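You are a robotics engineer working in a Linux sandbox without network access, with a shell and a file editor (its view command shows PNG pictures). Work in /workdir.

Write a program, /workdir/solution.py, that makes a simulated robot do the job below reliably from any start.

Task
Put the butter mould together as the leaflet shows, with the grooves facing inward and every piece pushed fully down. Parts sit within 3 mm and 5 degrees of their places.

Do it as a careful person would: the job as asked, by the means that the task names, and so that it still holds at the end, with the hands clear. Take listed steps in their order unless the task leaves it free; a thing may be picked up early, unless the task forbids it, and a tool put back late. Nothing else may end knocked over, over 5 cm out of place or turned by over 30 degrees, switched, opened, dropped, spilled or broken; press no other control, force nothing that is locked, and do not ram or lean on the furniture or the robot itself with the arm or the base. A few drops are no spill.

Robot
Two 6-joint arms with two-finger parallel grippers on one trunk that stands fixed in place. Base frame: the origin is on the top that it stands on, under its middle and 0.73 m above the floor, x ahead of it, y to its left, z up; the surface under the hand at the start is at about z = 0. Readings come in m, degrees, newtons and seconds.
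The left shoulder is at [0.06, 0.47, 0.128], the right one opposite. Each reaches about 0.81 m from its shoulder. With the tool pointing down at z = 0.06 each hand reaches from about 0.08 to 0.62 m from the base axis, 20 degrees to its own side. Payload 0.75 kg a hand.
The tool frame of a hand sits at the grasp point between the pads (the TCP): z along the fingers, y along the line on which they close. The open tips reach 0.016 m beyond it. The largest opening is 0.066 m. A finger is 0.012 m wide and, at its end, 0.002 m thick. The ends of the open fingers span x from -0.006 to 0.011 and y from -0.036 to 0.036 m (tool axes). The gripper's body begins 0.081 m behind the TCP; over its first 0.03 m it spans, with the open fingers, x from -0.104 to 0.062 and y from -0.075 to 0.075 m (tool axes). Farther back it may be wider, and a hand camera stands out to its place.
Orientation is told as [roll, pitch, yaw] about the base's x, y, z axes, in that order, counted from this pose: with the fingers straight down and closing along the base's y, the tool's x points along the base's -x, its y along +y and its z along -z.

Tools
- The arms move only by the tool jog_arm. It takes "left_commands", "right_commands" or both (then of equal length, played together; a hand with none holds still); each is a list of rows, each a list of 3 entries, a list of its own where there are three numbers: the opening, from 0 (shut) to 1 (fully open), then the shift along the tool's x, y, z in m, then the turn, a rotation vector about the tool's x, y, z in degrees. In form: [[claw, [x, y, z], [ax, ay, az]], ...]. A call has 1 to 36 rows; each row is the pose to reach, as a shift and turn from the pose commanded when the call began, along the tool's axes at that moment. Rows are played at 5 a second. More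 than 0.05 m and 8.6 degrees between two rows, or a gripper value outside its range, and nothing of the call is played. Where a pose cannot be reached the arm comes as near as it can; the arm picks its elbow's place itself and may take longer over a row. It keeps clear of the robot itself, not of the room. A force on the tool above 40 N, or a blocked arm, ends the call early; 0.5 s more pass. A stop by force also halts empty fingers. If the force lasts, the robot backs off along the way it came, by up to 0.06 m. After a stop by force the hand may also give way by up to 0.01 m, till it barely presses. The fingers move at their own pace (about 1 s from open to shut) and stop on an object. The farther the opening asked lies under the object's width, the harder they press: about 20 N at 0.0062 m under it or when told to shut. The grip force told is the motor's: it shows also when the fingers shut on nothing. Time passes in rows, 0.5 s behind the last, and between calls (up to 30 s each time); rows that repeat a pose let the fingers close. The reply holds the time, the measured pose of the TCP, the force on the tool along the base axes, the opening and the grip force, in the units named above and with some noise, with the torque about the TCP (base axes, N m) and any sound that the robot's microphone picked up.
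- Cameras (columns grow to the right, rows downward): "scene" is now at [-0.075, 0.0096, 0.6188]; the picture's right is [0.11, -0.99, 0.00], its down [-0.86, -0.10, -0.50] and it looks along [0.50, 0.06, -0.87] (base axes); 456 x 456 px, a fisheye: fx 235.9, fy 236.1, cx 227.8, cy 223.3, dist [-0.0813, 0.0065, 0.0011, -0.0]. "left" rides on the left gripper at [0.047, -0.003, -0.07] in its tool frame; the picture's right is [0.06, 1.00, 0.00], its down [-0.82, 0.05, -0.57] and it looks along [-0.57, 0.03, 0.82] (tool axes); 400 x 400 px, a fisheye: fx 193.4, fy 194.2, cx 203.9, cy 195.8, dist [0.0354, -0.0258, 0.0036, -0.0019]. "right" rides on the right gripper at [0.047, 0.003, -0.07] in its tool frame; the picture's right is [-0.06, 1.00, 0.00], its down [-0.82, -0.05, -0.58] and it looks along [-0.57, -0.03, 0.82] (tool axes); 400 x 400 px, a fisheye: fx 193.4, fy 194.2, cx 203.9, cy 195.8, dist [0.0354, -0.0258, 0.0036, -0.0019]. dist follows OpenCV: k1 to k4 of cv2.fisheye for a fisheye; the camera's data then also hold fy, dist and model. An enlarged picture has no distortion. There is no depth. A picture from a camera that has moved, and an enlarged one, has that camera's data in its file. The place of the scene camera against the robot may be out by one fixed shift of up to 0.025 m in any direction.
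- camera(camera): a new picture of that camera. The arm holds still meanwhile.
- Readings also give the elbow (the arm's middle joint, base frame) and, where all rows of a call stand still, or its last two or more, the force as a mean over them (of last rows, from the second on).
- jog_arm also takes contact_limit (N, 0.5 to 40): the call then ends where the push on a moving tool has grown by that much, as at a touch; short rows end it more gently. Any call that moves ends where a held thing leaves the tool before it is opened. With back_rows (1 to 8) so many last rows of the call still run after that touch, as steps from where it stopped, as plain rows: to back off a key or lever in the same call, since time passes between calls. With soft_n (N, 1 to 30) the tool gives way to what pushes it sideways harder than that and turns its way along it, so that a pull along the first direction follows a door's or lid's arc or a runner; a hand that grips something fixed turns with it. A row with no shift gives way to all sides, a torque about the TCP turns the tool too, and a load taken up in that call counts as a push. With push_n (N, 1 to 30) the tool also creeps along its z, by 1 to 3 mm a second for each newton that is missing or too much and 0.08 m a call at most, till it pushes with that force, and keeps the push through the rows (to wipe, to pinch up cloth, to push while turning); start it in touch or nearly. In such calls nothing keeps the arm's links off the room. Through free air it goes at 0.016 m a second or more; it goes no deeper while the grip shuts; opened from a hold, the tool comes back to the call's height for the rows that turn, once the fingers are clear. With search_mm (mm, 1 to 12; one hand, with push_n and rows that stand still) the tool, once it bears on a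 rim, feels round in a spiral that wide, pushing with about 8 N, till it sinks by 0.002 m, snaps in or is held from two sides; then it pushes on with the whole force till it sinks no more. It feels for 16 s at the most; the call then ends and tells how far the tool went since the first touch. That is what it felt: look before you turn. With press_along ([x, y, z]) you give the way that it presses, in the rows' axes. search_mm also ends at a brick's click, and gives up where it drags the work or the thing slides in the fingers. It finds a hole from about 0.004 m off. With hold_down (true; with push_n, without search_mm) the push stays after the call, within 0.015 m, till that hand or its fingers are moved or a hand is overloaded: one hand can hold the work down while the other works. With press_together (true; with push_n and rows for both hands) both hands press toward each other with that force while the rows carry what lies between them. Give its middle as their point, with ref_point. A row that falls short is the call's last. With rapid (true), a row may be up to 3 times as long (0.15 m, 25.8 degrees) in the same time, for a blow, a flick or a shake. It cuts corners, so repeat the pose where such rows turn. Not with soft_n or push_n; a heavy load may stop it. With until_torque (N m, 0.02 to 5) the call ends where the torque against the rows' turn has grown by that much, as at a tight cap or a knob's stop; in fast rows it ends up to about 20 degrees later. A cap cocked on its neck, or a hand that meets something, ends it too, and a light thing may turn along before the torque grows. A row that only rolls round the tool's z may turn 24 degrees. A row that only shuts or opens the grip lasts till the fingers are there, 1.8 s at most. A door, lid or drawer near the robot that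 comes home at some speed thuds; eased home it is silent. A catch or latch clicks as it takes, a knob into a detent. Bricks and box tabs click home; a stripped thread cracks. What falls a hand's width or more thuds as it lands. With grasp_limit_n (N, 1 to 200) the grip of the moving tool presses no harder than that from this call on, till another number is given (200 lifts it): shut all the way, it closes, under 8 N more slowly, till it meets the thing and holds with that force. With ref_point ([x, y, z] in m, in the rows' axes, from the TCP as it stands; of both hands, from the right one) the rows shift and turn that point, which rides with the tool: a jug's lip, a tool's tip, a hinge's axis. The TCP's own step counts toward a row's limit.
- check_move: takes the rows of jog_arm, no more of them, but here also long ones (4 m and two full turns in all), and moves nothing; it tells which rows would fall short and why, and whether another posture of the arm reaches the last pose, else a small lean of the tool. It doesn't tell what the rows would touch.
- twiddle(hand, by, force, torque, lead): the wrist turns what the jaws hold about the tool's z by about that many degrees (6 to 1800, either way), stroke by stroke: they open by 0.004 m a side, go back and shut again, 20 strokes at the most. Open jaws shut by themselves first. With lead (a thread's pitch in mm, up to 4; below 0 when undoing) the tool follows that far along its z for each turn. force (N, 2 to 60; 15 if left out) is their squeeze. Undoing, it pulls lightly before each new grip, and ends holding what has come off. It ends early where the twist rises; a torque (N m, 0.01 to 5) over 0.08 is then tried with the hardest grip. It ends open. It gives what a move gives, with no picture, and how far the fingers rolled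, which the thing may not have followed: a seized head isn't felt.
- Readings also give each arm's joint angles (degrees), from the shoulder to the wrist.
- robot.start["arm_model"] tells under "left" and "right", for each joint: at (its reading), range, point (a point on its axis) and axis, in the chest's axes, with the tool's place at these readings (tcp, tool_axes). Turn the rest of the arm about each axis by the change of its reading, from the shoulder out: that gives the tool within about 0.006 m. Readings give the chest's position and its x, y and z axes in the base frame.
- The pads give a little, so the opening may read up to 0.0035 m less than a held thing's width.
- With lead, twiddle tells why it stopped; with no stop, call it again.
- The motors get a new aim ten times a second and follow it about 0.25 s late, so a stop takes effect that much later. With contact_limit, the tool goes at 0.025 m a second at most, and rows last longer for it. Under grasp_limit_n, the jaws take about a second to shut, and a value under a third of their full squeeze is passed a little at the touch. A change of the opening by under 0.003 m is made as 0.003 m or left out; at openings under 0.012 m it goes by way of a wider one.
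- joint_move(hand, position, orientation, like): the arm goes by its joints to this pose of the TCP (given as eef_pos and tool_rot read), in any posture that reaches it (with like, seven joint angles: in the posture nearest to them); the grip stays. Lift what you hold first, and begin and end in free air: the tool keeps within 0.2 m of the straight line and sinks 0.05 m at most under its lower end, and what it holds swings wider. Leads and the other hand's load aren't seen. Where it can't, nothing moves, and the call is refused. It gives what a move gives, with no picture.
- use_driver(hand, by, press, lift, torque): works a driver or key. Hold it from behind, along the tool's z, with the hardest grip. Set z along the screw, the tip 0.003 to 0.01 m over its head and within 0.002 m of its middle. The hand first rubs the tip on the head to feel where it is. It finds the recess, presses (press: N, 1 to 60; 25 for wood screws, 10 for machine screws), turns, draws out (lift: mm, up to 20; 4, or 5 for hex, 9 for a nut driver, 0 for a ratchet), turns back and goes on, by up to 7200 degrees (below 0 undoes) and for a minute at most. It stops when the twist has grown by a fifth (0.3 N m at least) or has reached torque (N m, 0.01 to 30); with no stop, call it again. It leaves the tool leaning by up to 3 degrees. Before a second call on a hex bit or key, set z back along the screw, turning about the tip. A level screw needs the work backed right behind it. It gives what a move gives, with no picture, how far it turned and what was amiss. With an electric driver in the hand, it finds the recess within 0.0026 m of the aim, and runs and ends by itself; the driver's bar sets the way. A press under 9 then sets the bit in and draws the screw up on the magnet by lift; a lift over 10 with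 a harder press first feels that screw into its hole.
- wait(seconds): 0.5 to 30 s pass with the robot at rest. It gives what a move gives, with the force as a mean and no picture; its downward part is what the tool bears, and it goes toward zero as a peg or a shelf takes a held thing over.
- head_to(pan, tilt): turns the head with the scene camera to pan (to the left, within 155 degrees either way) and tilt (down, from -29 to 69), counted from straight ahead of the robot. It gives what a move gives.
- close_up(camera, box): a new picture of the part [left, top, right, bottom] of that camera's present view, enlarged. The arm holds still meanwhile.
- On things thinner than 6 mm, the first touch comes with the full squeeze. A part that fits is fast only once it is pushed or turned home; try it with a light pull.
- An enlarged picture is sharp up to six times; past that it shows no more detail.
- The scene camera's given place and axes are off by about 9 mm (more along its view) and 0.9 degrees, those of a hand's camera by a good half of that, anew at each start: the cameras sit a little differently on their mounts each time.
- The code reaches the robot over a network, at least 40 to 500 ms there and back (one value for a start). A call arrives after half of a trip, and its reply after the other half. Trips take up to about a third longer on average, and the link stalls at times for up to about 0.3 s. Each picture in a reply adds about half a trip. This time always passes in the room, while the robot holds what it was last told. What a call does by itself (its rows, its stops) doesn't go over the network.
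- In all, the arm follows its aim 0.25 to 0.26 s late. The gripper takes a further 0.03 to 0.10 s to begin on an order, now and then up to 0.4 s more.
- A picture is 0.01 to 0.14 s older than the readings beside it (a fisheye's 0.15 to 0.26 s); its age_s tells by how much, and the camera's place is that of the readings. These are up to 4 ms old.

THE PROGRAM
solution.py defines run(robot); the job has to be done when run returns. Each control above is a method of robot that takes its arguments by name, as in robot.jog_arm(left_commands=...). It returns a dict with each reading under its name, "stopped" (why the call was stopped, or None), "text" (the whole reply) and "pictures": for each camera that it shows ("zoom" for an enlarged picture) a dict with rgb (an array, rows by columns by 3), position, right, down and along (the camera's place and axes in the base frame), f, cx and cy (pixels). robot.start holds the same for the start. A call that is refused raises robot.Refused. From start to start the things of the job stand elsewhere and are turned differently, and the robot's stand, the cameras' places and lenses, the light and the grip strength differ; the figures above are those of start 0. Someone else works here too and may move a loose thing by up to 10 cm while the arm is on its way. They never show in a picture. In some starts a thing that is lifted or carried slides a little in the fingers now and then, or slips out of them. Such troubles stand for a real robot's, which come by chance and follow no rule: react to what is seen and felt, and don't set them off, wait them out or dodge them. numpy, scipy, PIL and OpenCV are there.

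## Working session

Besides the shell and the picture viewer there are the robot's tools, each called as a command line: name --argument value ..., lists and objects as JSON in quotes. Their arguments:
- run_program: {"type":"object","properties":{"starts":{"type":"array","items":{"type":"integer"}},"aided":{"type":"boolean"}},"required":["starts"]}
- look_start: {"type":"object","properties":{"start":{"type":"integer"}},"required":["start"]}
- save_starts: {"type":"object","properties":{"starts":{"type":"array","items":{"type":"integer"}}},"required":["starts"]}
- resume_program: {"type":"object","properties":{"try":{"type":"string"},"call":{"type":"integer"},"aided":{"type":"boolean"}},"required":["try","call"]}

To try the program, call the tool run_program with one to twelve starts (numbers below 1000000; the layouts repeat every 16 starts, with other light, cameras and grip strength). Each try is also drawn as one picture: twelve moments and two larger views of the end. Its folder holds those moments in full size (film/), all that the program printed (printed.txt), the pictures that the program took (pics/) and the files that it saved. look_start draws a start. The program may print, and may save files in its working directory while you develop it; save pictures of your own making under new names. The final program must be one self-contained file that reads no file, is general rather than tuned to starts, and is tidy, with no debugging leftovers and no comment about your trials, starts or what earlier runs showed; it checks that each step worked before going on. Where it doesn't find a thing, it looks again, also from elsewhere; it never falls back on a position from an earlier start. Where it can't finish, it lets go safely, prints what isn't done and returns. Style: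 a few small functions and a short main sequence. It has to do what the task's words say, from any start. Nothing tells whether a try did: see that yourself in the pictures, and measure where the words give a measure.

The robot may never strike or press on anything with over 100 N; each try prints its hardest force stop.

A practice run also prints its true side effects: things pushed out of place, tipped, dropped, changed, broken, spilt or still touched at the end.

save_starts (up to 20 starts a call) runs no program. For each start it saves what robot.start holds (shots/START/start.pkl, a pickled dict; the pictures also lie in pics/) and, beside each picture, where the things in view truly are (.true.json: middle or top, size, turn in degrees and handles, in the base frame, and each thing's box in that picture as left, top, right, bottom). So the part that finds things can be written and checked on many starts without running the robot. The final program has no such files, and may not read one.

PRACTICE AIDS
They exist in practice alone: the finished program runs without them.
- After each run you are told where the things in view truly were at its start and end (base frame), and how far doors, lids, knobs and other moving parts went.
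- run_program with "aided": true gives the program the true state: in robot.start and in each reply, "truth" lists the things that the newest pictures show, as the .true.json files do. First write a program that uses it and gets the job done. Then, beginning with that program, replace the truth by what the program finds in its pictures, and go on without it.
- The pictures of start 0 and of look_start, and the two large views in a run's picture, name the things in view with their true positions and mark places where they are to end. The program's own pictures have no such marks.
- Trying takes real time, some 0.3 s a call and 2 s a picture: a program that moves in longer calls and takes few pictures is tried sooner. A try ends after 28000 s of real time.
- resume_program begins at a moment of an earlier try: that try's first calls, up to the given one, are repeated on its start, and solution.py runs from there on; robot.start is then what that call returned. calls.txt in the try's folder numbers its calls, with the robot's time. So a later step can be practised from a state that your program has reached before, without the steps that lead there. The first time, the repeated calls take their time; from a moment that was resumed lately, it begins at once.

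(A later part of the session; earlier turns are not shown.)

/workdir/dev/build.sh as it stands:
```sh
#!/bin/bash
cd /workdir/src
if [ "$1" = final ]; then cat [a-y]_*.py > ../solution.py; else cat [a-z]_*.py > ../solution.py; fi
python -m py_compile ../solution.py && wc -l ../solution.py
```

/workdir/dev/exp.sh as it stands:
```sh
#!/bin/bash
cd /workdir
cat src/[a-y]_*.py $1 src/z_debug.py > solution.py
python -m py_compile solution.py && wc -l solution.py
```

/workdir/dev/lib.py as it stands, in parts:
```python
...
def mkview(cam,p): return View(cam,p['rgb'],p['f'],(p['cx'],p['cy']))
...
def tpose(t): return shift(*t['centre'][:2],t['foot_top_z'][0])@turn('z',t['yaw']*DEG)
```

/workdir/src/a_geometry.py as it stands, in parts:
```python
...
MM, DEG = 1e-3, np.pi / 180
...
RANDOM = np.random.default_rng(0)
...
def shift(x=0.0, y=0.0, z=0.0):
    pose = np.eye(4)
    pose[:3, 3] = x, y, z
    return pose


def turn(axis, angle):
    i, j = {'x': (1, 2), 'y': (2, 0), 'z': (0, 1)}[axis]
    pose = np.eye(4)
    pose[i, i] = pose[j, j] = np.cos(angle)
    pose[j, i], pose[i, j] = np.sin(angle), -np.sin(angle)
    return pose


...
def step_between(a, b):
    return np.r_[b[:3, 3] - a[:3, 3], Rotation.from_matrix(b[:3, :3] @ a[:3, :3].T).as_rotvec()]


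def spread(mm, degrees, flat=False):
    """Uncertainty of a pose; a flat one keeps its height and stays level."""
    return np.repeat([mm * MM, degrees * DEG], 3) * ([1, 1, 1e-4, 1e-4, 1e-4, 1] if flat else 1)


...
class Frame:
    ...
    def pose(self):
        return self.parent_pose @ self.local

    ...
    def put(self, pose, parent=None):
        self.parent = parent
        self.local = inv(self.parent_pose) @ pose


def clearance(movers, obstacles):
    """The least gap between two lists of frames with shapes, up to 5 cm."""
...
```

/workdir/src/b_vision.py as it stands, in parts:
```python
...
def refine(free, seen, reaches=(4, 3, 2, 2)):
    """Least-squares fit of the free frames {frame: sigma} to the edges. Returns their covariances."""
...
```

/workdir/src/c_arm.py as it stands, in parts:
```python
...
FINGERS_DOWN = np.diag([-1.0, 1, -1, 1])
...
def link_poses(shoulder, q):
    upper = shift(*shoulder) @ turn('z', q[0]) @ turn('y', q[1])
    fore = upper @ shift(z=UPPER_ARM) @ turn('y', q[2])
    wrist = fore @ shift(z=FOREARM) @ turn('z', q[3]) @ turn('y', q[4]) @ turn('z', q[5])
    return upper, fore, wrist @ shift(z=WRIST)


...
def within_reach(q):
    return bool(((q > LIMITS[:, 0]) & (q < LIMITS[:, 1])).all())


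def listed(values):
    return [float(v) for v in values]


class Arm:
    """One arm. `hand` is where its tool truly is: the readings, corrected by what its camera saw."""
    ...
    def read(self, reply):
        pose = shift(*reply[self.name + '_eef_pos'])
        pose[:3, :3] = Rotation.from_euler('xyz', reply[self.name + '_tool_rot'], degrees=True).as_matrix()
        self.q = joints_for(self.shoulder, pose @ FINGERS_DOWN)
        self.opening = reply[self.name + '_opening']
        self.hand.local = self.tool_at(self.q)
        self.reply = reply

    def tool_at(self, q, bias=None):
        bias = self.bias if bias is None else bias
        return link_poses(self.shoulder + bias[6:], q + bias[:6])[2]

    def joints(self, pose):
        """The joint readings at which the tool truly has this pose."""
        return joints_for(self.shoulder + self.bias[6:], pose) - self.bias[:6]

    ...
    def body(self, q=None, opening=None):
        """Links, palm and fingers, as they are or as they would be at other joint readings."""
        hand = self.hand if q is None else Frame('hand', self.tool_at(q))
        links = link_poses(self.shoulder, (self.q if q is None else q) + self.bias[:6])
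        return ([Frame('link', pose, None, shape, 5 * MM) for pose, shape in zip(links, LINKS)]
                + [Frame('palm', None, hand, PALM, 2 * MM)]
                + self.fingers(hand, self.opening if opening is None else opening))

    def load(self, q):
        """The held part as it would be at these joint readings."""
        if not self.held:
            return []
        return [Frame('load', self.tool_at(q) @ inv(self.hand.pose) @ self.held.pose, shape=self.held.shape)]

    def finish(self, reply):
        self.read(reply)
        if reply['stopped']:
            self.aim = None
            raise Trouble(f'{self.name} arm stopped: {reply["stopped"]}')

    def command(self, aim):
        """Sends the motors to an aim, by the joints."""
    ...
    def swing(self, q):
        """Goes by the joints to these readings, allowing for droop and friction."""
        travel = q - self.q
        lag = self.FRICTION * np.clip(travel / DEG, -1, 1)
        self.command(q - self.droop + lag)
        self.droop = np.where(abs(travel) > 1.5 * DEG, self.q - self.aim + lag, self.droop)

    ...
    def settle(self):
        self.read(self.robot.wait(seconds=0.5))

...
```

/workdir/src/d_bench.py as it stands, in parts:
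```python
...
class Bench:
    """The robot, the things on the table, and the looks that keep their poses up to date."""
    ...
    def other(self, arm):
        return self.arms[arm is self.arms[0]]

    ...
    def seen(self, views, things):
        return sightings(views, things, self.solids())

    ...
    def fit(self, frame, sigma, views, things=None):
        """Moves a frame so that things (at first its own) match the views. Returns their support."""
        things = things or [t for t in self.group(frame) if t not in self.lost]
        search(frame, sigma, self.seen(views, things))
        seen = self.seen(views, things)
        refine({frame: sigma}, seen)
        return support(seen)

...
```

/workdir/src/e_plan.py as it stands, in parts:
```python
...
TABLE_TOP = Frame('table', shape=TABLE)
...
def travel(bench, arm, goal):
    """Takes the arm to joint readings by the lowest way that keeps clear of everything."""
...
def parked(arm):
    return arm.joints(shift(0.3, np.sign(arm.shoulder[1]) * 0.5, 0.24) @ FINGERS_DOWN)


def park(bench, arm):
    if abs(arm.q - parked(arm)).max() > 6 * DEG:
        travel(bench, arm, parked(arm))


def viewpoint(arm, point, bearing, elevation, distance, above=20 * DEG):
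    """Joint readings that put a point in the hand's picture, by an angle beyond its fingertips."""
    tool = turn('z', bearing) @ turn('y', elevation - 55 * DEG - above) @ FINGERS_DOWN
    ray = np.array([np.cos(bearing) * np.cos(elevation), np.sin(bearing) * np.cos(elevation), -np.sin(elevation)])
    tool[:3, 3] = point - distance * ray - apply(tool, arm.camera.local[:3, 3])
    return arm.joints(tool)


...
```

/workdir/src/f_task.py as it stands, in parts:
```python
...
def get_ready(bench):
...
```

View /tmp/a.png

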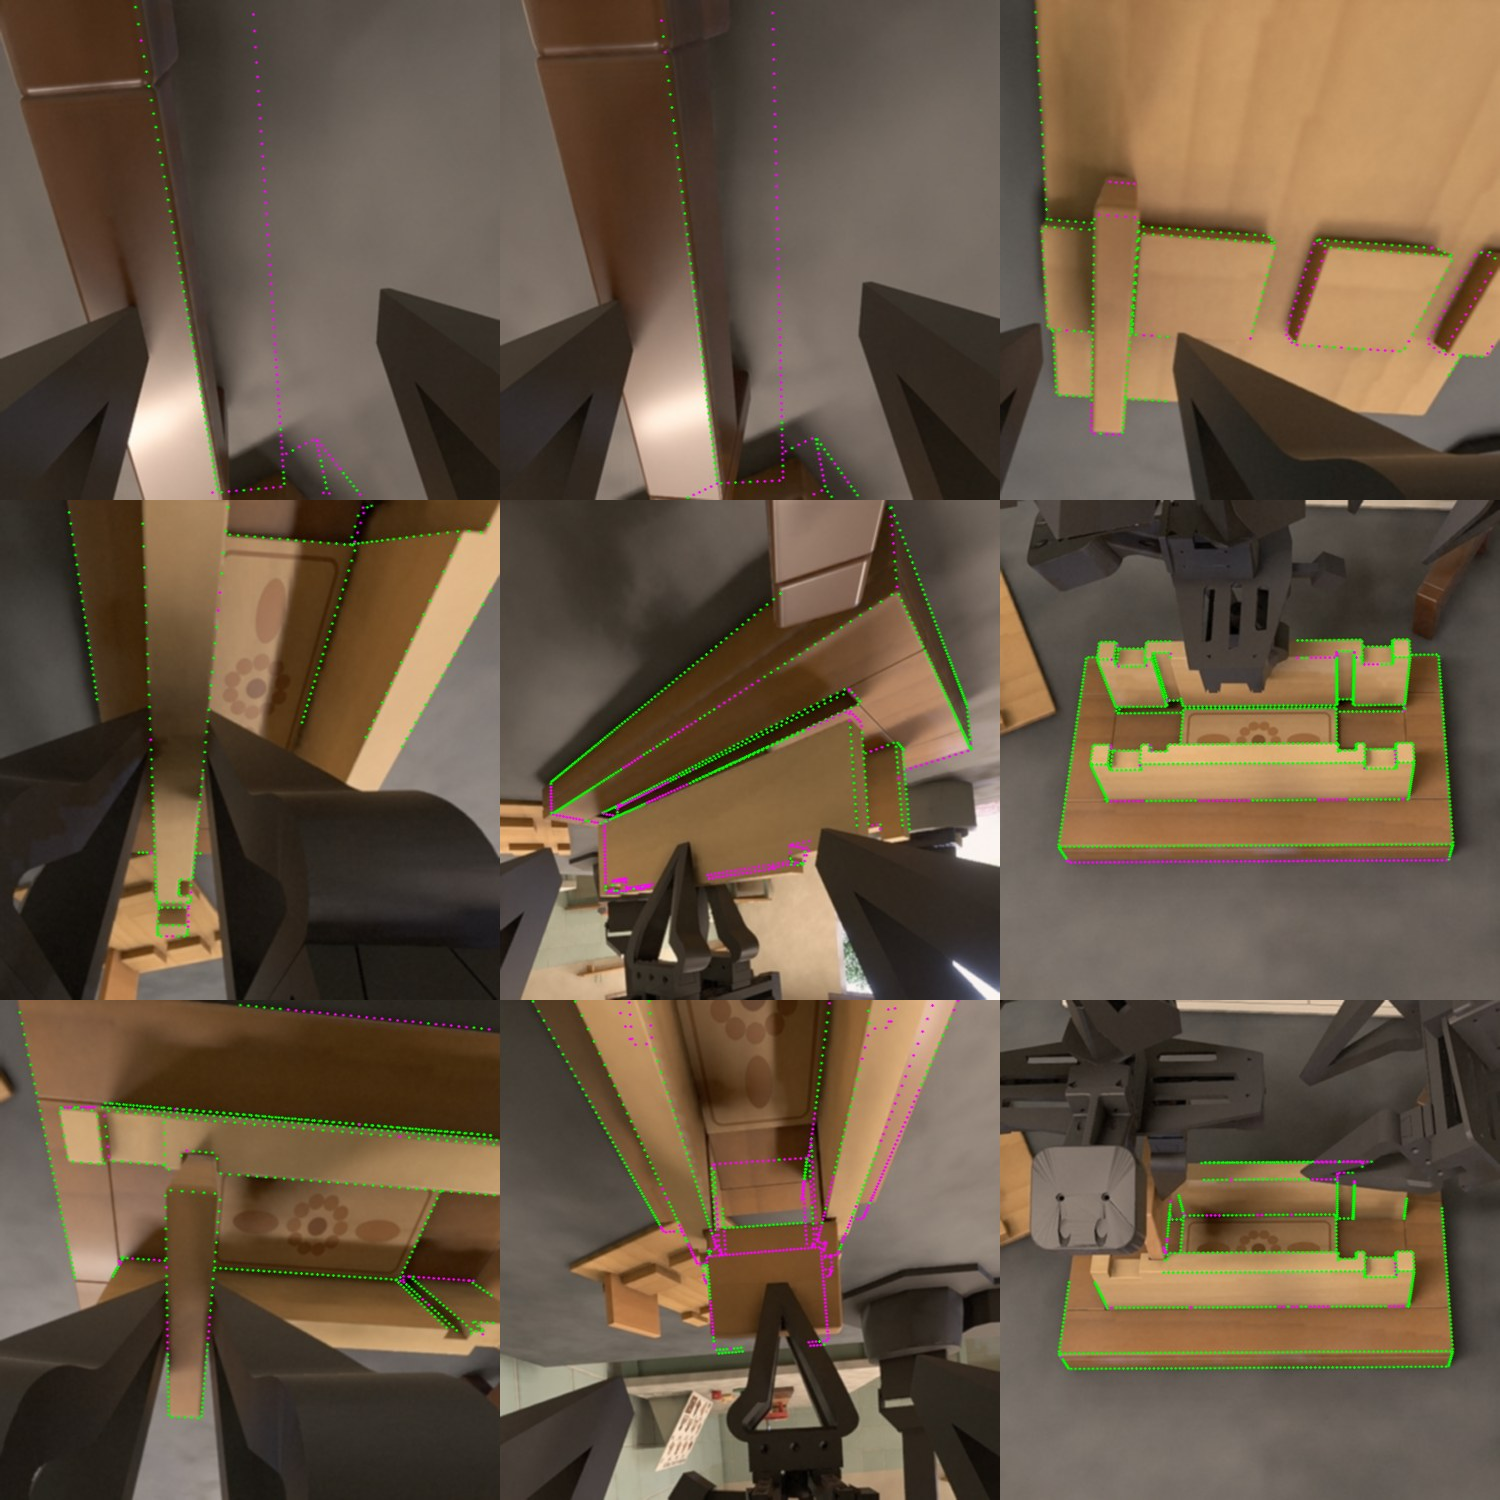

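```bash
cd /workdir; cat > dev/exp10.py <<'EOF'

def run(robot):
    bench = Bench(robot)
    get_ready(bench)
    print('MARK', len(robot.log))
    try:
        print('read test', len(open('/workdir/dev/build.sh').read()))
    except Exception as e:
        print('read test failed', e)
    pickle.dump([a.camera.local for a in bench.arms], open('mounts.pkl', 'wb'))
    for arm in bench.arms:
        done = 0
        for k in range(600):
            t = [bench.base, bench.base, bench.rack, bench.presser, *bench.yokes][RANDOM.integers(6)]
            middle = t.pose[:3, 3] + [0, 0, 0.03]
            steep = RANDOM.random() < 0.7
            q = viewpoint(arm, middle, RANDOM.uniform(0, 360) * DEG, (RANDOM.uniform(45, 62) if steep else RANDOM.uniform(25, 45)) * DEG,
                          RANDOM.uniform(0.2, 0.26) if steep else RANDOM.uniform(0.25, 0.35), above=0 if steep else 20 * DEG)
            if not (within_reach(q) and q[2] > 20 * DEG and abs(q[4]) > 12 * DEG and abs(q[3]) < 80 * DEG): continue
            if clearance(arm.body(q), bench.things + bench.fixtures + [TABLE_TOP]) < 0.04: continue
            try:
                travel(bench, arm, q)
            except Trouble as e:
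                print(e); continue
            arm.settle()
            robot.close_up(camera=arm.name, box=[75, 70, 330, 325])
            done += 1
            if done >= 22: break
        park(bench, arm)
EOF
dev/exp.sh dev/exp10.py
```

```text
1142 solution.py
```

run_program --starts '[1,10,11,12]'

```text
start 1: the program ran to its end; ended at 180 s after 159 calls; force stops 0; side effects: none; picture: runs/015_start1/film.png
truly, at the start (base frame, m): mould base middle [0.264, 0.068, 0.017], turned -89.0 degrees; long mould board middle [0.334, 0.365, 0.036], turned -64.0 degrees; end board middle [0.414, 0.337, 0.032], turned -64.0 degrees; mould yoke middle [0.425, -0.076, 0.026], turned 62.0 degrees; long mould board middle [0.28, 0.338, 0.036], turned -64.0 degrees; end board middle [0.362, 0.445, 0.032], turned -64.0 degrees; mould yoke middle [0.19, -0.112, 0.026], turned -92.0 degrees; butter presser middle [0.302, -0.224, 0.025], turned 41.0 degrees; draining rack middle [0.334, 0.364, 0.008], turned -64.0 degrees; leaflet middle [0.605, 0.038, 0.133], turned -92.0 degrees
truly, at the end (base frame, m): mould base middle [0.264, 0.068, 0.017], turned -89.0 degrees; long mould board middle [0.334, 0.365, 0.036], turned -64.0 degrees; end board middle [0.414, 0.337, 0.032], turned -64.0 degrees; mould yoke middle [0.425, -0.076, 0.026], turned 62.0 degrees; long mould board middle [0.28, 0.338, 0.036], turned -64.0 degrees; end board middle [0.362, 0.445, 0.032], turned -64.0 degrees; mould yoke middle [0.19, -0.112, 0.026], turned -92.0 degrees; butter presser middle [0.302, -0.224, 0.025], turned 41.0 degrees; draining rack middle [0.334, 0.364, 0.008], turned -64.0 degrees
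calibrate 0.7758620689655172 [-16.03 -13.94  -1.28   1.99   0.28  -2.28]
calibrate 0.9116347569955817 [-31.49 -14.37   2.84   3.01   1.86  -4.56]
MARK 26
read test 188
real 150 s, cpu 8 s, calls 160

start 10: the program ran to its end; ended at 194 s after 159 calls; force stops 0; side effects: none; picture: runs/015_start10/film.png
truly, at the start (base frame, m): mould base middle [0.236, 0.034, 0.017], turned 37.0 degrees; long mould board middle [0.406, 0.369, 0.036], turned -88.0 degrees; end board middle [0.469, 0.311, 0.032], turned -88.0 degrees; mould yoke middle [0.246, -0.196, 0.026], turned -83.0 degrees; long mould board middle [0.346, 0.366, 0.036], turned -88.0 degrees; end board middle [0.464, 0.431, 0.032], turned -88.0 degrees; mould yoke middle [0.444, 0.035, 0.026], turned 155.0 degrees; butter presser middle [0.535, -0.281, 0.025], turned -92.0 degrees; draining rack middle [0.406, 0.369, 0.008], turned -88.0 degrees; leaflet middle [0.625, 0.042, 0.133], turned -91.0 degrees
truly, at the end (base frame, m): mould base middle [0.236, 0.034, 0.017], turned 37.0 degrees; long mould board middle [0.406, 0.369, 0.036], turned -88.0 degrees; end board middle [0.469, 0.311, 0.032], turned -88.0 degrees; mould yoke middle [0.246, -0.196, 0.026], turned -83.0 degrees; long mould board middle [0.346, 0.366, 0.036], turned -88.0 degrees; end board middle [0.464, 0.431, 0.032], turned -88.0 degrees; mould yoke middle [0.444, 0.035, 0.026], turned 155.0 degrees; butter presser middle [0.535, -0.281, 0.025], turned -92.0 degrees; draining rack middle [0.406, 0.369, 0.008], turned -88.0 degrees
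calibrate 0.676 [-11.05  12.82   4.53   0.65   3.77   0.08]
calibrate 0.7678410117434508 [-5.15  5.74  1.87 -0.86 -0.54  0.66]
MARK 26
read test 188
real 157 s, cpu 8 s, calls 160

start 11: the program ran to its end; ended at 194 s after 159 calls; force stops 0; side effects: none; picture: runs/015_start11/film.png
truly, at the start (base frame, m): mould base middle [0.253, 0.053, 0.017], turned -16.0 degrees; long mould board middle [0.318, 0.38, 0.036], turned -60.0 degrees; end board middle [0.4, 0.358, 0.032], turned -60.0 degrees; mould yoke middle [0.13, -0.118, 0.026], turned -48.0 degrees; long mould board middle [0.266, 0.35, 0.036], turned -60.0 degrees; end board middle [0.34, 0.462, 0.032], turned -60.0 degrees; mould yoke middle [0.369, -0.144, 0.026], turned -153.0 degrees; butter presser middle [0.351, -0.281, 0.025], turned -11.0 degrees; draining rack middle [0.318, 0.38, 0.008], turned -60.0 degrees; leaflet middle [0.618, 0.142, 0.133], turned -97.0 degrees
truly, at the end (base frame, m): mould base middle [0.253, 0.053, 0.017], turned -16.0 degrees; long mould board middle [0.318, 0.38, 0.036], turned -60.0 degrees; end board middle [0.4, 0.358, 0.032], turned -60.0 degrees; mould yoke middle [0.13, -0.118, 0.026], turned -48.0 degrees; long mould board middle [0.266, 0.35, 0.036], turned -60.0 degrees; end board middle [0.34, 0.462, 0.032], turned -60.0 degrees; mould yoke middle [0.369, -0.144, 0.026], turned -153.0 degrees; butter presser middle [0.351, -0.281, 0.025], turned -11.0 degrees; draining rack middle [0.318, 0.38, 0.008], turned -60.0 degrees
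calibrate 0.8504079782411604 [ 3.4  16.44  1.01  2.08 -0.97 -5.89]
calibrate 0.8573667711598746 [ 9.92  5.24 -1.44 -2.73 -0.55  1.46]
MARK 26
read test 188
real 154 s, cpu 8 s, calls 160

start 12: the program ran to its end; ended at 251 s after 159 calls; force stops 0; side effects: none; picture: runs/015_start12/film.png
truly, at the start (base frame, m): mould base middle [0.216, 0.031, 0.017], turned -14.0 degrees; long mould board middle [0.309, 0.344, 0.036], turned -76.0 degrees; end board middle [0.381, 0.3, 0.032], turned -76.0 degrees; mould yoke middle [0.234, -0.121, 0.026], turned 88.0 degrees; long mould board middle [0.25, 0.329, 0.036], turned -76.0 degrees; end board middle [0.352, 0.416, 0.032], turned -76.0 degrees; mould yoke middle [0.194, -0.279, 0.026], turned -12.0 degrees; butter presser middle [0.515, -0.224, 0.025], turned -64.0 degrees; leaflet middle [0.552, 0.127, 0.133], turned -89.0 degrees; draining rack middle [0.309, 0.344, 0.008], turned -76.0 degrees
truly, at the end (base frame, m): mould base middle [0.216, 0.031, 0.017], turned -14.0 degrees; long mould board middle [0.309, 0.344, 0.036], turned -76.0 degrees; end board middle [0.381, 0.3, 0.032], turned -76.0 degrees; mould yoke middle [0.234, -0.121, 0.026], turned 88.0 degrees; long mould board middle [0.25, 0.329, 0.036], turned -76.0 degrees; end board middle [0.352, 0.416, 0.032], turned -76.0 degrees; mould yoke middle [0.194, -0.279, 0.026], turned -12.0 degrees; butter presser middle [0.515, -0.224, 0.025], turned -64.0 degrees; draining rack middle [0.309, 0.344, 0.008], turned -76.0 degrees
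calibrate 0.8345771144278606 [-10.95   7.76   3.48  -1.03   1.24   1.68]
calibrate 0.7606837606837606 [-12.67  -0.21  21.67   1.86   3.47  -1.34]
MARK 26
read test 188
real 185 s, cpu 8 s, calls 160
```

```bash
cd /workdir; python -c "
import json
print(json.dumps(json.load(open('shots/1/pics/000_scene.true.json')))[:1500])"; cat dev/t9.py | head -40
```

```text
{"time_s": 0.0, "things": [{"name": "mould base", "centre": [0.264, 0.068, 0.017], "size": [0.26, 0.15, 0.034], "yaw": -89.0, "tilt": 0, "foot_top_z": [0.0, 0.034], "box": [185, 201, 283, 262]}, {"name": "long mould board", "centre": [0.334, 0.365, 0.036], "size": [0.204, 0.014, 0.06], "yaw": -64.0, "tilt": 0, "foot_top_z": [0.006, 0.066], "box": [116, 178, 180, 208]}, {"name": "end board", "centre": [0.414, 0.337, 0.032], "size": [0.064, 0.01, 0.052], "yaw": -64.0, "tilt": 0, "foot_top_z": [0.006, 0.058], "box": [153, 168, 175, 183]}, {"name": "mould yoke", "centre": [0.425, -0.076, 0.026], "size": [0.018, 0.11, 0.051], "yaw": 62.0, "tilt": 0, "foot_top_z": [0.0, 0.051], "box": [275, 177, 301, 208]}, {"name": "long mould board", "centre": [0.28, 0.338, 0.036], "size": [0.204, 0.014, 0.06], "yaw": -64.0, "tilt": 0, "foot_top_z": [0.006, 0.066], "box": [117, 193, 184, 222]}, {"name": "end board", "centre": [0.362, 0.445, 0.032], "size": [0.064, 0.01, 0.052], "yaw": -64.0, "tilt": 0, "foot_top_z": [0.006, 0.058], "box": [121, 176, 143, 191]}, {"name": "mould yoke", "centre": [0.19, -0.112, 0.026], "size": [0.018, 0.11, 0.051], "yaw": -92.0, "tilt": 0, "foot_top_z": [0.0, 0.051], "box": [289, 239, 304, 284]}, {"name": "butter presser", "centre": [0.302, -0.224, 0.025], "size": [0.107, 0.083, 0.05], "yaw": 41.0, "tilt": 0, "foot_top_z": [0.0, 0.05], "box": [311, 215, 350, 255]}, {"name": "draining rack", "centre":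 [0.334, 0.364, 0.008], "size": [0.23, 0.17, 0.016], "yaw": -64.0, 
from lib import *
import time
class Fake:
    def __init__(s,log): s.start=log[0][2]
def bench_for(s):
    log=survey_log(s); b=Bench(Fake(log))
    for a in b.arms: a.read(log[3][2])
    ps=[log[j][2]['pictures']['zoom'] for j in (9,6,5,7,8,10)]
    b.scene.local=camera_pose(ps[0]); v=mosaic(b.scene,ps); b.overview=lambda: v
    b.survey(); return b
if __name__=='__main__':
  for s in range(16):
    b=bench_for(s); t=time.time(); out=[]
    for parts in (b.long_boards,b.end_boards,b.yokes,[b.presser]):
        for part in parts:
            o=''
            for k in range(3):
                rise = ENTRY_HEIGHT[part.shape] - SEAT_HEIGHT[part.shape] + 22 * MM
                free = [(b.base.pose @ seat, rise) for seat in seats(b, part.shape) if all(norm(seat[:2, 3] - p.local[:2, 3]) > 0.02 for p in parts if p.parent is b.base)]
                try: cost, arm, grasp, (pose, _) = plan(b, part, free)
                except Trouble as e: o+='FAIL'; part.put(free[0][0],b.base); break
                o+='%s%d(%.1f)'%(arm.name[0].upper(),round(np.arccos(-grasp[2, 2]) / DEG),cost)
                part.put(pose,b.base if pose[2,3]>.01 else None)
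                if part.parent: break
            out.append(o)
    print(s,[x.name for x in b.lost],' '.join(out),'%.1f'%(time.time()-t))
```

```bash
cd /workdir/dev; cat >> lib.py <<'EOF'
import json
class Fake:
    def __init__(s,log): s.start=log[0][2]
def truth_bench(s,log):
    b=Bench(Fake(log)); T={}
    for c in ('scene','left','right'):
        for t in json.load(open(f'/workdir/shots/{s%16}/pics/000_{c}.true.json'))['things']: T[t['name'],tuple(t['centre'])]=t
    get=lambda n:[t for (k,_),t in T.items() if k==n]
    b.base.put(tpose(get('mould base')[0])); b.rack.put(tpose(get('draining rack')[0])); b.presser.put(tpose(get('butter presser')[0]))
    for y,t in zip(b.yokes,get('mould yoke')): y.put(tpose(t)@turn('z',np.pi/2))
    b.lost={b.leaflet}; return b
EOF
cat > k1.py <<'EOF'
from lib import *
import sys
out=[]
for s in map(int,sys.argv[1:]):
    log=load(f'015_start{s}'); b=truth_bench(s,log)
    for a,m in zip(b.arms,pickle.load(open(f'/workdir/runs/015_start{s}/mounts.pkl','rb'))): a.camera.local=m
    for i,(n,kw,r,t) in enumerate(log):
        if 'left_eef_pos' in r:
            for a in b.arms: a.read(r)
        if i>26 and n=='close_up':
            a=b.arms[kw['camera']=='right']; v=mkview(a.camera,r['pictures']['zoom']); read=a.hand.local; best=(0,)
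            for k in range(5):
                a.hand.local=read
                b.fit(a.hand,spread(12,3),[v],b.things); q=b.fit(a.hand,spread(4,1.5),[v],b.things)
                if q>best[0]: best=(q,a.hand.local)
            a.hand.local=best[1]; seen=b.seen([v],b.things); cov=refine({a.hand:spread(10,3)},seen)
            d=step_between(read,a.hand.local)/spread(1,1)
            print(s,i,a.name[0],'%.2f'%best[0],sum(len(x.local) for x in seen),(a.q/DEG).round().astype(int),d.round(1),np.sqrt(np.diag(cov))[:3].max().round(4)*1000)
            out.append((s,i,a.name,best[0],a.q,a.shoulder,read,a.hand.local,cov,a.aim))
pickle.dump(out,open(f'k1_{sys.argv[1]}.pkl','wb'))
EOF
export OMP_NUM_THREADS=1; (python k1.py 1 10 > /tmp/k1a.txt & python k1.py 11 12 > /tmp/k1b.txt; wait); head -44 /tmp/k1a.txt
```

```text
1 28 l 0.81 1038 [-52  29  72  -3  77  96] [ 4.   4.8 -0.1  1.7  1.5 -1.9] 0.2
1 31 l 0.79 1154 [-55  33  60   3  84 111] [ 4.5  6.  -1.4  1.7  1.9 -1.2] 0.4
1 34 l 0.79 813 [-53  28  69 -33  70  75] [ 3.9  1.9  2.4  2.   0.6 -2.5] 0.5
1 37 l 0.73 1856 [-12   8 100 -45  80 111] [ 0.8 -0.8  1.8 -0.3  1.  -2.9] 0.3
1 40 l 0.83 809 [-72  41  46  -2  89  35] [ 6.1  4.6 -0.8  2.   0.6 -1.2] 0.3
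1 43 l 0.77 1513 [-54  17  86  -1  75  52] [ 5.2  5.1 -0.4  1.7  1.5 -1.7] 0.3
1 46 l 0.83 957 [-82  47  36  -1  96 -29] [ 8.   5.3 -0.8  2.1 -0.5 -1.1] 0.3
1 49 l 0.87 1085 [-28 -16 123  -1  71 -22] [ 1.7  2.3 -0.2  1.8  1.3 -1.3] 0.2
1 52 l 0.90 779 [-60  43  53   0  82 159] [ 4.7  5.4 -1.   2.6  1.6 -1.6] 0.3
1 55 l 0.83 1065 [-15   8  98   1  70 151] [ 0.5  0.8 -1.   1.1  2.8 -1.4] 0.3
1 58 l 0.84 2368 [ -71   49   39    2   93 -144] [ 5.7  6.7  0.2  3.   0.4 -1.2] 0.2
1 61 l 0.85 2298 [ -67   37   60   -5   78 -133] [ 5.3  6.3 -1.2  2.8  0.3 -1.6] 0.2
1 64 l 0.81 1677 [ -79   42   46    4   93 -120] [ 7.2  7.   0.   3.  -0.3 -1.1] 0.3
1 67 l 0.72 1737 [-65   6 103   0  61  -5] [ 5.9  5.3 -1.3  2.   0.3 -1.5] 0.2
1 70 l 0.91 476 [-76  36  65  14  40 -22] [ 9.7  3.4 -6.1  2.3 -0.9 -0.5] 0.4
1 73 l 0.82 1598 [ -2  10 101  -8  72 132] [-0.4 -0.8  0.1 -0.1  2.5 -1.7] 0.1
1 76 l 0.83 849 [-52  34  67  -5  78 111] [ 4.   3.9  0.   2.   1.7 -2.1] 0.3
1 79 l 0.83 2176 [ -69   51   40    3   94 -149] [ 5.8  6.4 -0.1  3.   0.6 -1.1] 0.2
1 82 l 0.70 1350 [-66  23  81  -4  81 -24] [ 6.7  5.6  0.7  1.9  0.6 -1.7] 0.2
1 85 l 0.76 1574 [-69  13  89  -1  77 -27] [ 7.1  5.4  0.1  2.2  0.2 -1.4] 0.3
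1 88 l 0.79 1918 [-57   4 101  -3  67  23] [ 5.   4.9 -1.   1.8  0.8 -1.7] 0.2
1 91 l 0.75 1234 [-57  22  79   3  79  59] [ 5.4  5.4 -0.1  1.7  1.5 -1.5] 0.3
1 95 r 0.75 1071 [79 47 41 -4 93 60] [-7.8  5.6 -1.8  2.3  1.6 -2.7] 0.3
1 98 r 0.88 2895 [ 32 -10 116   3  71 -42] [-3.2  5.   1.8  3.6 -0.7 -3.5] 0.2
1 101 r 0.86 931 [  28   14   85   -2   83 -119] [ 0.1  4.3 -1.   4.1 -0.  -2.8] 0.4
1 104 r 0.75 693 [45 32 59 -2 98 -6] [-4.4  5.1 -0.4  3.2 -0.  -2.4] 0.5
1 107 r 0.77 520 [60  9 92  0 82 92] [-7.4  8.1 -1.5  2.   1.3 -3.2] 0.7
1 110 r 0.87 2140 [69 48 41  0 99  6] [-7.3  5.  -0.1  2.8  1.2 -2.6] 0.2
1 113 r 0.89 1935 [70 46 46 -1 94 12] [-7.5  5.6  0.1  2.7  1.3 -2.9] 0.2
1 116 r 0.82 827 [ 73  36  53  -2  92 165] [-8.1  3.3  0.   3.   2.7 -2.5] 0.3
1 119 r 0.77 722 [  57   35   66    5   89 -146] [-5.8  3.6 -1.3  4.1  2.3 -4. ] 0.2
1 122 r 0.92 769 [ 63  -9 110  -6  77  49] [-9.2  5.7 -0.5  3.   1.5 -3. ] 0.5
1 125 r 0.88 1566 [ 56   4 102   2  73 -60] [-7.4  5.7  1.3  3.6  0.8 -3.6] 0.3
1 128 r 0.89 794 [ 64  -9 108  -5  81  51] [-9.4  5.6  0.3  2.8  1.5 -2.8] 0.6
1 131 r 0.81 1001 [ 81  21  81   0  79 104] [-9.   4.3 -1.3  2.   2.2 -3.3] 0.4
1 134 r 0.89 576 [ 48  31  62  -2  91 166] [-3.1  5.8 -3.   2.9  1.5 -2.9] 0.6
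1 137 r 0.86 1860 [ 70  48  39   1 101  19] [-7.6  5.3  0.3  2.5  1.3 -2.6] 0.2
1 140 r 0.86 2654 [73  5 99 -1 81 12] [-10.8   6.3  -0.2   2.6   1.4  -3.3] 0.2
1 143 r 0.89 3097 [ -10    6  100   32   93 -125] [ 4.8 -1.5  3.6  2.5 -1.4 -4.3] 0.3
1 146 r 0.85 2723 [ 69  -1 105  -1  78 -11] [-10.2   6.4   0.6   3.    1.4  -3.4] 0.2
1 149 r 0.81 1031 [82 20 84 -1 79 98] [-9.3  4.6 -1.3  2.   2.3 -3.3] 0.4
1 152 r 0.88 1154 [ 44   2 105  -2  81 -10] [-6.   6.1 -0.5  3.2 -0.2 -3.3] 0.3
1 155 r 0.83 1802 [  -4   36   70   32  110 -140] [ 4.1 -1.2 -0.9  2.3 -0.8 -4.2] 0.3
1 158 r 0.76 1152 [80 13 91  2 79 65] [-10.8   6.2  -0.6   1.9   1.9  -3.5] 0.4
```

```bash
cd /workdir/dev; cat > k2.py <<'EOF'
from lib import *
D=pickle.load(open('k1_1.pkl','rb'))+pickle.load(open('k1_11.pkl','rb'))
def feats(q,sh):
    T=link_poses(sh,q)[2]
    J=np.array([step_between(T,link_poses(sh,q+1e-6*e)[2])/1e-6 for e in np.eye(6)]).T
    R=T[:3,:3]; Z=np.zeros((3,3)); I=np.eye(3)
    up,fo,to=link_poses(sh,q); w=np.array([np.cos(q[0]),np.sin(q[0]),0])
    r=lambda p:(p-sh)@w
    tau2=r(to[:3,3])*0.5+r(fo[:3,3])*0.5; tau3=r(to[:3,3])-r(fo[:3,3])
    r0=T[:3,3]-sh
    F=dict(J=J*DEG, Jrot=np.r_[np.zeros((3,6)),J[3:]]*DEG, toolrot=np.r_[Z,R]*DEG, baserot=np.r_[Z,I]*DEG, toolsh=np.r_[R,Z]*MM, basesh=np.r_[I,Z]*MM,
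      sag=np.c_[J[:,1]*tau2,J[:,2]*tau3]*DEG/0.3, tilt=np.c_[[np.r_[np.cross(e,r0),e] for e in I[:2]]].T*DEG,
      gain=J*q*DEG, sin=np.c_[J*np.sin(q),J*np.cos(q)]*DEG, wristsag=np.r_[np.cross(np.cross(R[:,2],[0,0,-1]),R[:,2]*0.2),np.cross(R[:,2],[0,0,-1])][:,None]*DEG)
    return F
W=1/spread(1,0.3)
for names in (['J'],['J','basesh'],['J','toolrot'],['J','toolrot','basesh'],['J','toolrot','baserot'],['J','toolrot','baserot','basesh'],['J','Jrot'],['J','Jrot','basesh','toolsh'],['J','toolrot','sag'],['J','toolrot','toolsh','sag','basesh','wristsag'],['J','toolrot','toolsh','sag','basesh','wristsag','tilt'],['J','toolrot','toolsh','sag','basesh','wristsag','gain'],['J','Jrot','toolrot','toolsh','sag','basesh','wristsag','gain','tilt','baserot']):
    res=[];ps=[]
    for s in (1,10,11,12):
        for h in ('left','right'):
            d=[x for x in D if x[0]==s and x[2]==h and x[3]>0.68]
            A=np.array([np.hstack([feats(x[4],x[5])[n] for n in names])*W[:,None] for x in d]); y=np.array([step_between(x[6],x[7])*W for x in d])
            for i in range(len(d)):
                k=np.arange(len(d))!=i; a=A[k].reshape(-1,A.shape[2]); p=np.linalg.solve(a.T@a+0.1*np.eye(a.shape[1]),a.T@y[k].ravel())
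                res.append((y[i]-A[i]@p)/W/spread(1,1))
            ps.append(p)
    res=np.array(res); print(names,len(res),np.sqrt((res**2).mean(0)).round(2),np.median(abs(res),0).round(2)*1.48)
    if names in (['J','toolrot','baserot','basesh'],['J','toolrot','toolsh','sag','basesh','wristsag']): print(np.array(ps).round(1))
EOF
python k2.py; awk '{print $4}' /tmp/k1a.txt /tmp/k1b.txt | sort | head -12 | tr '\n' ' '
```

```text
['J'] 174 [4.13 3.78 2.49 0.46 0.66 0.26] [1.761 1.894 1.894 0.444 0.503 0.222]
['J', 'basesh'] 174 [2.87 2.34 2.27 0.43 0.53 0.25] [1.14  1.051 1.169 0.429 0.414 0.207]
['J', 'toolrot'] 174 [4.13 3.76 2.5  0.38 0.54 0.22] [1.806 1.909 1.924 0.296 0.326 0.207]
['J', 'toolrot', 'basesh'] 174 [2.87 2.33 2.27 0.31 0.42 0.25] [1.14  1.08  1.184 0.222 0.237 0.222]
['J', 'toolrot', 'baserot'] 174 [4.07 3.67 2.32 0.35 0.4  0.21] [1.732 1.939 1.658 0.252 0.296 0.192]
['J', 'toolrot', 'baserot', 'basesh'] 174 [2.93 2.3  2.1  0.32 0.37 0.26] [1.14  0.947 1.169 0.237 0.252 0.192]
[[  0.1   0.2  -0.3   0.2   2.5   0.5  -0.   -0.5   0.5   0.3  -0.1  -0.5   7.3  -1.9  -0.4]
 [ -0.7   0.3  -0.4   2.7  -1.8   0.7   0.6  -0.3   0.7   0.2   0.3  -0.7  -6.8  -3.9  -0.1]
 [  1.3   0.1  -0.1  -4.7   1.5   1.4   0.1   0.1   1.4   0.2  -0.4  -0.6   5.5   5.2   1.9]
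 [  0.4   0.4  -0.5  -1.    0.4  -0.    0.1   0.5  -0.    0.3   0.4   0.2   0.6  -0.9   1.4]
 [ -0.2  -0.6   0.1   1.1   1.2   2.8   0.2   0.3   2.8   0.4   0.5  -0.4   4.7  -1.8  -1.8]
 [  0.4   0.1  -0.5  -2.    3.3   0.1   0.1  -0.8   0.1   0.    0.6   0.1  10.    1.5  -1.5]
 [  0.4  -0.1  -0.2  -1.5  -0.4  -0.4  -0.1   0.1  -0.4  -0.1   0.1  -0.2  -1.9   1.4   0.6]
 [ -0.3   0.4  -1.2   2.8  -0.9  -0.4   0.1  -0.2  -0.4   0.1   1.8  -0.9  -3.  -14.3  13.9]]
['J', 'Jrot'] 174 [4.   3.6  2.5  0.43 0.49 0.2 ] [1.717 1.968 1.584 0.429 0.355 0.163]
['J', 'Jrot', 'basesh', 'toolsh'] 174 [1.29 1.09 1.52 0.43 0.49 0.2 ] [0.858 0.814 1.095 0.429 0.37  0.163]
['J', 'toolrot', 'sag'] 174 [3.79 3.7  2.58 0.39 0.62 0.23] [1.746 1.746 1.317 0.34  0.385 0.222]
['J', 'toolrot', 'toolsh', 'sag', 'basesh', 'wristsag'] 174 [1.35 1.06 1.82 0.34 0.4  0.2 ] [0.858 0.844 1.273 0.237 0.252 0.178]
[[  0.1   0.3  -0.2   0.3   2.5   0.7  -0.   -0.5   0.7  -0.4   0.5   1.9  -0.   -0.2   7.1  -1.8   2.3   0.4]
 [ -0.7   0.4   0.1   3.   -2.1   1.    0.6  -0.3   1.    0.1   0.7  -1.9  -0.1  -0.3  -5.8  -4.3  -0.8  -0.1]
 [  1.2  -0.2   0.6  -4.4   1.7   1.6   0.1   0.1   1.6  -0.2   1.   -1.4   0.1  -0.8   5.4   4.6  -0.4   0.1]
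 [  0.3   0.2  -0.3  -0.7   0.3  -0.2  -0.1   0.5  -0.2  -0.3   1.1  -0.5   0.2   0.    1.7  -1.    1.5  -0.1]
 [ -0.1   0.4   0.9   1.    1.4   3.    0.4   0.3   3.   -0.3   1.1  -0.   -0.5  -1.    3.9  -1.5   1.    0.3]
 [  0.4   0.5  -0.2  -1.6   3.6   0.   -0.1  -0.8   0.    0.8   0.7   0.4  -0.2  -0.4  11.6   1.3  -0.3   0.4]
 [  0.3  -0.4   0.3  -1.6  -0.4  -0.4  -0.1   0.1  -0.4  -0.5  -0.4  -0.2   0.1  -0.3  -0.3   1.5   0.2   0.1]
 [ -1.3   0.1  -0.1   3.9   0.2  -0.4  -0.3  -0.1  -0.4   7.   -0.4 -14.7  -0.   -0.7  -0.9  -4.2   1.5   0.7]]
['J', 'toolrot', 'toolsh', 'sag', 'basesh', 'wristsag', 'tilt'] 174 [1.21 1.02 1.19 0.3  0.34 0.18] [0.844 0.844 0.888 0.207 0.252 0.178]
['J', 'toolrot', 'toolsh', 'sag', 'basesh', 'wristsag', 'gain'] 174 [1.36 1.15 1.85 0.33 0.4  0.2 ] [0.888 0.814 1.199 0.237 0.266 0.178]
['J', 'Jrot', 'toolrot', 'toolsh', 'sag', 'basesh', 'wristsag', 'gain', 'tilt', 'baserot'] 174 [1.25 1.15 1.25 0.3  0.34 0.19] [0.858 0.814 0.829 0.222 0.266 0.148]
0.64 0.67 0.70 0.70 0.71 0.71 0.71 0.71 0.72 0.72 0.73 0.73 
```

```bash
cd /workdir; cat > dev/exp11.py <<'EOF'

def run(robot):
    arm = Arm(robot, 'left'); other = Arm(robot, 'right')
    other.swing(parked(other)); arm.swing(parked(arm))
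    f = open('out.txt', 'w')
    def P(*a): print(*a, file=f, flush=True)
    def jogto(aims, rest=0):
        start = link_poses(arm.shoulder, arm.aim)[2]
        rows = []
        for a in aims:
            st = step_between(start, link_poses(arm.shoulder, a)[2])
            rows.append([1.0, listed(st[:3] @ start[:3, :3]), listed(st[3:] @ start[:3, :3] / DEG)])
        arm.aim = aims[-1]
        arm.finish(robot.jog_arm(left_commands=rows + rows[-1:] * rest))
    for pi, pose in enumerate([shift(0.26, 0.03, 0.16) @ turn('z', -0.5) @ FINGERS_DOWN, shift(0.33, 0.3, 0.16) @ turn('z', 0.7) @ FINGERS_DOWN]):
        q = arm.joints(pose)
        away = arm.joints(shift(z=12 * MM) @ pose) - q
        down = -away / 2
        away = np.where(away < -0.02 * DEG, -1, 1) * np.maximum(abs(away), 2 * arm.FRICTION + 0.5 * DEG)
        aim = q - DEG * np.array([0, 0.75, 0.55, 0, 0, 0]) - arm.FRICTION * np.sign(away)
        centre = aim + arm.FRICTION * np.sign(away)
        P('pose', pi, 'away', away / DEG)
        arm.command(aim + away); arm.command(aim); arm.settle(); q0 = arm.q; res = []
        for k in range(6):
            jogto([aim]); res.append((arm.q - q0) / DEG)
        for k in range(6):
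            jogto([centre]); res.append((arm.q - q0) / DEG)
        P('hold'); P(np.array(res))
        reach = np.hypot(*(pose[:2, 3] - arm.shoulder[:2]))
        for mode in ('plain', 'idle', 'shoulder'):
            res = []
            for k in range(9):
                arm.command(aim + away); arm.command(aim); arm.settle(); q0 = arm.q
                if mode == 'plain': s, d = aim, down
                if mode == 'idle': s, d = np.where([1, 0, 0, 1, 0, 1], centre, aim), down
                if mode == 'shoulder': s, d = np.where([1, 0, 1, 1, 1, 1], centre, aim), np.array([0, 6 * MM / reach, 0, 0, 0, 0])
                jogto([s + d * t for t in (0.33, 0.67, 1)])
                e = step_between(arm.tool_at(q0 + d) @ shift(z=0.04), arm.tool_at(arm.q) @ shift(z=0.04)) / spread(1, 1)
                res.append(np.r_[(arm.q - q0 - d) / DEG, e[[0, 1, 2, 5]]])
            P(mode); P(np.array(res)); P(' rms', np.sqrt((np.array(res) ** 2).mean(0)))
EOF
dev/exp.sh dev/exp11.py
```

```text
1153 solution.py
```

run_program --starts '[1,10]'

```text
start 1: the program ran to its end; ended at 238 s after 248 calls; force stops 0; side effects: none; picture: runs/016_start1/film.png
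truly, at the start (base frame, m): mould base middle [0.264, 0.068, 0.017], turned -89.0 degrees; long mould board middle [0.334, 0.365, 0.036], turned -64.0 degrees; end board middle [0.414, 0.337, 0.032], turned -64.0 degrees; mould yoke middle [0.425, -0.076, 0.026], turned 62.0 degrees; long mould board middle [0.28, 0.338, 0.036], turned -64.0 degrees; end board middle [0.362, 0.445, 0.032], turned -64.0 degrees; mould yoke middle [0.19, -0.112, 0.026], turned -92.0 degrees; butter presser middle [0.302, -0.224, 0.025], turned 41.0 degrees; draining rack middle [0.334, 0.364, 0.008], turned -64.0 degrees; leaflet middle [0.605, 0.038, 0.133], turned -92.0 degrees
truly, at the end (base frame, m): mould base middle [0.264, 0.068, 0.017], turned -89.0 degrees; long mould board middle [0.334, 0.365, 0.036], turned -64.0 degrees; end board middle [0.414, 0.337, 0.032], turned -64.0 degrees; mould yoke middle [0.425, -0.076, 0.026], turned 62.0 degrees; long mould board middle [0.28, 0.338, 0.036], turned -64.0 degrees; end board middle [0.362, 0.445, 0.032], turned -64.0 degrees; mould yoke middle [0.19, -0.112, 0.026], turned -92.0 degrees; butter presser middle [0.302, -0.224, 0.025], turned 41.0 degrees; draining rack middle [0.334, 0.364, 0.008], turned -64.0 degrees; leaflet middle [0.605, 0.038, 0.133], turned -92.0 degrees
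real 163 s, cpu 1 s, calls 249

start 10: the program ran to its end; ended at 242 s after 248 calls; force stops 0; side effects: none; picture: runs/016_start10/film.png
truly, at the start (base frame, m): mould base middle [0.236, 0.034, 0.017], turned 37.0 degrees; long mould board middle [0.406, 0.369, 0.036], turned -88.0 degrees; end board middle [0.469, 0.311, 0.032], turned -88.0 degrees; mould yoke middle [0.246, -0.196, 0.026], turned -83.0 degrees; long mould board middle [0.346, 0.366, 0.036], turned -88.0 degrees; end board middle [0.464, 0.431, 0.032], turned -88.0 degrees; mould yoke middle [0.444, 0.035, 0.026], turned 155.0 degrees; butter presser middle [0.535, -0.281, 0.025], turned -92.0 degrees; draining rack middle [0.406, 0.369, 0.008], turned -88.0 degrees; leaflet middle [0.625, 0.042, 0.133], turned -91.0 degrees
truly, at the end (base frame, m): mould base middle [0.236, 0.034, 0.017], turned 37.0 degrees; long mould board middle [0.406, 0.369, 0.036], turned -88.0 degrees; end board middle [0.469, 0.311, 0.032], turned -88.0 degrees; mould yoke middle [0.246, -0.196, 0.026], turned -83.0 degrees; long mould board middle [0.346, 0.366, 0.036], turned -88.0 degrees; end board middle [0.464, 0.431, 0.032], turned -88.0 degrees; mould yoke middle [0.444, 0.035, 0.026], turned 155.0 degrees; butter presser middle [0.535, -0.281, 0.025], turned -92.0 degrees; draining rack middle [0.406, 0.369, 0.008], turned -88.0 degrees; leaflet middle [0.625, 0.042, 0.133], turned -91.0 degrees
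real 164 s, cpu 1 s, calls 249
```

```bash
cd /workdir; head -48 runs/016_start1/out.txt; grep -h rms runs/016_start*/out.txt
```

```text
pose 0 away [ 1.   -1.3  -2.19  0.72  2.25  0.98]
hold
[[-0.01 -0.01  0.05  0.   -0.04 -0.01]
 [-0.01 -0.03  0.12  0.   -0.09 -0.01]
 [-0.02 -0.01  0.17  0.   -0.16 -0.02]
 [-0.03 -0.02  0.2   0.   -0.18 -0.03]
 [-0.01  0.05  0.13 -0.06 -0.1  -0.  ]
 [-0.05  0.07  0.14  0.02 -0.07 -0.05]
 [-0.03  0.19 -0.08  0.06  0.31 -0.03]
 [-0.02  0.13  0.02  0.04  0.13 -0.02]
 [-0.02  0.13 -0.    0.04  0.15 -0.02]
 [-0.02  0.13 -0.    0.04  0.15 -0.02]
 [-0.01  0.14 -0.02  0.04  0.16 -0.01]
 [-0.01  0.14 -0.02  0.04  0.16 -0.01]]
plain
[[ 0.02 -0.09  0.22 -0.   -0.13  0.02 -0.03  0.44 -0.41 -0.  ]
 [ 0.01  0.03 -0.39 -0.08  0.3   0.01 -0.04 -0.57  1.79  0.  ]
 [ 0.   -0.02  0.09  0.   -0.07  0.   -0.01  0.11 -0.31  0.  ]
 [-0.01  0.02 -0.23  0.    0.2  -0.01 -0.01 -0.19  0.99  0.  ]
 [ 0.    0.05  0.02 -0.   -0.07 -0.1   0.08 -0.17 -0.51  0.1 ]
 [-0.03 -0.04  0.12  0.08 -0.02 -0.03 -0.08  0.46 -0.31 -0.  ]
 [-0.   -0.08  0.07 -0.02 -0.13 -0.    0.01 -0.27  0.29  0.  ]
 [ 0.01 -0.   -0.18 -0.    0.19  0.01  0.1  -0.02  0.99 -0.  ]
 [-0.01  0.   -0.16  0.08  0.21 -0.02  0.13  0.25  0.79 -0.  ]]
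 rms [0.01 0.05 0.19 0.05 0.17 0.04 0.07 0.32 0.85 0.03]
idle
[[ 0.02 -0.02 -0.22 -0.02  0.1   0.02  0.32 -0.5   1.29 -0.  ]
 [ 0.06  0.01 -0.21  0.    0.2   0.06  0.49  0.1   0.99 -0.  ]
 [-0.03  0.01 -0.12 -0.    0.1  -0.03 -0.21 -0.2   0.49  0.  ]
 [ 0.01  0.05 -0.18 -0.    0.13 -0.09  0.19 -0.21  0.49  0.1 ]
 [-0.   -0.09 -0.14 -0.02  0.09 -0.1   0.02 -0.3   1.49  0.1 ]
 [ 0.03 -0.05  0.24 -0.06 -0.11  0.03 -0.28  0.55 -0.81  0.  ]
 [ 0.01  0.01  0.12 -0.06 -0.05  0.02 -0.27  0.24 -0.71  0.  ]
 [ 0.06 -0.04  0.21 -0.06 -0.08  0.06  0.02  0.65 -0.71  0.  ]
 [ 0.02  0.05 -0.34 -0.02  0.16  0.02  0.42 -0.79  1.39  0.  ]]
 rms [0.03 0.05 0.21 0.04 0.12 0.06 0.29 0.45 1.   0.05]
shoulder
[[-0.02 -0.23  0.2  -0.08 -0.24 -0.02 -0.42 -0.38  0.9  -0.  ]
 [ 0.05 -0.09 -0.08 -0.1   0.26  0.05 -0.32  0.62  1.21 -0.  ]
 [ 0.03 -0.39 -0.02 -0.22  0.16 -0.05 -0.79  0.14  3.4   0.1 ]
 [ 0.   -0.35 -0.15  0.12  0.12 -0.    0.56 -0.03  3.69 -0.  ]
 [-0.   -0.46  0.14 -0.   -0.4  -0.    0.47 -1.05  3.1  -0.  ]
 [ 0.01 -0.21  0.06  0.02  0.09  0.01 -0.1   0.56  1.51 -0.  ]
 [ 0.03 -0.2  -0.04 -0.06  0.11  0.03 -0.13  0.19  1.91 -0.  ]
 [-0.01 -0.04 -0.4  -0.    0.72 -0.01 -0.61  1.06  2.41 -0.01]
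 [ 0.02  0.05 -0.03 -0.08  0.22  0.03 -0.46  0.63 -0.19 -0.  ]]
 rms [0.02 0.26 0.17 0.1  0.32 0.03 0.48 0.63 2.33 0.03]
pose 1 away [ 1.   -1.3  -1.8   0.72  2.31  0.98]
 rms [0.01 0.05 0.19 0.05 0.17 0.04 0.07 0.32 0.85 0.03]
 rms [0.03 0.05 0.21 0.04 0.12 0.06 0.29 0.45 1.   0.05]
 rms [0.02 0.26 0.17 0.1  0.32 0.03 0.48 0.63 2.33 0.03]
 rms [0.1  0.09 0.1  0.04 0.07 0.1  0.46 0.48 0.53 0.  ]
 rms [0.04 0.03 0.14 0.03 0.09 0.05 0.47 0.25 0.63 0.03]
 rms [0.04 0.12 0.06 0.06 0.16 0.12 0.36 0.5  0.53 0.1 ]
 rms [0.03 0.08 0.22 0.05 0.12 0.04 0.25 0.55 0.78 0.03]
 rms [0.02 0.06 0.16 0.04 0.13 0.04 0.2  0.63 0.96 0.03]
 rms [0.03 0.38 0.07 0.04 0.22 0.03 0.37 0.68 3.18 0.  ]
 rms [0.06 0.05 0.12 0.01 0.1  0.09 0.27 0.35 0.55 0.05]
 rms [0.02 0.08 0.13 0.02 0.08 0.04 0.33 0.3  0.49 0.03]
 rms [0.05 0.09 0.07 0.18 0.15 0.08 0.46 0.58 0.45 0.  ]
```

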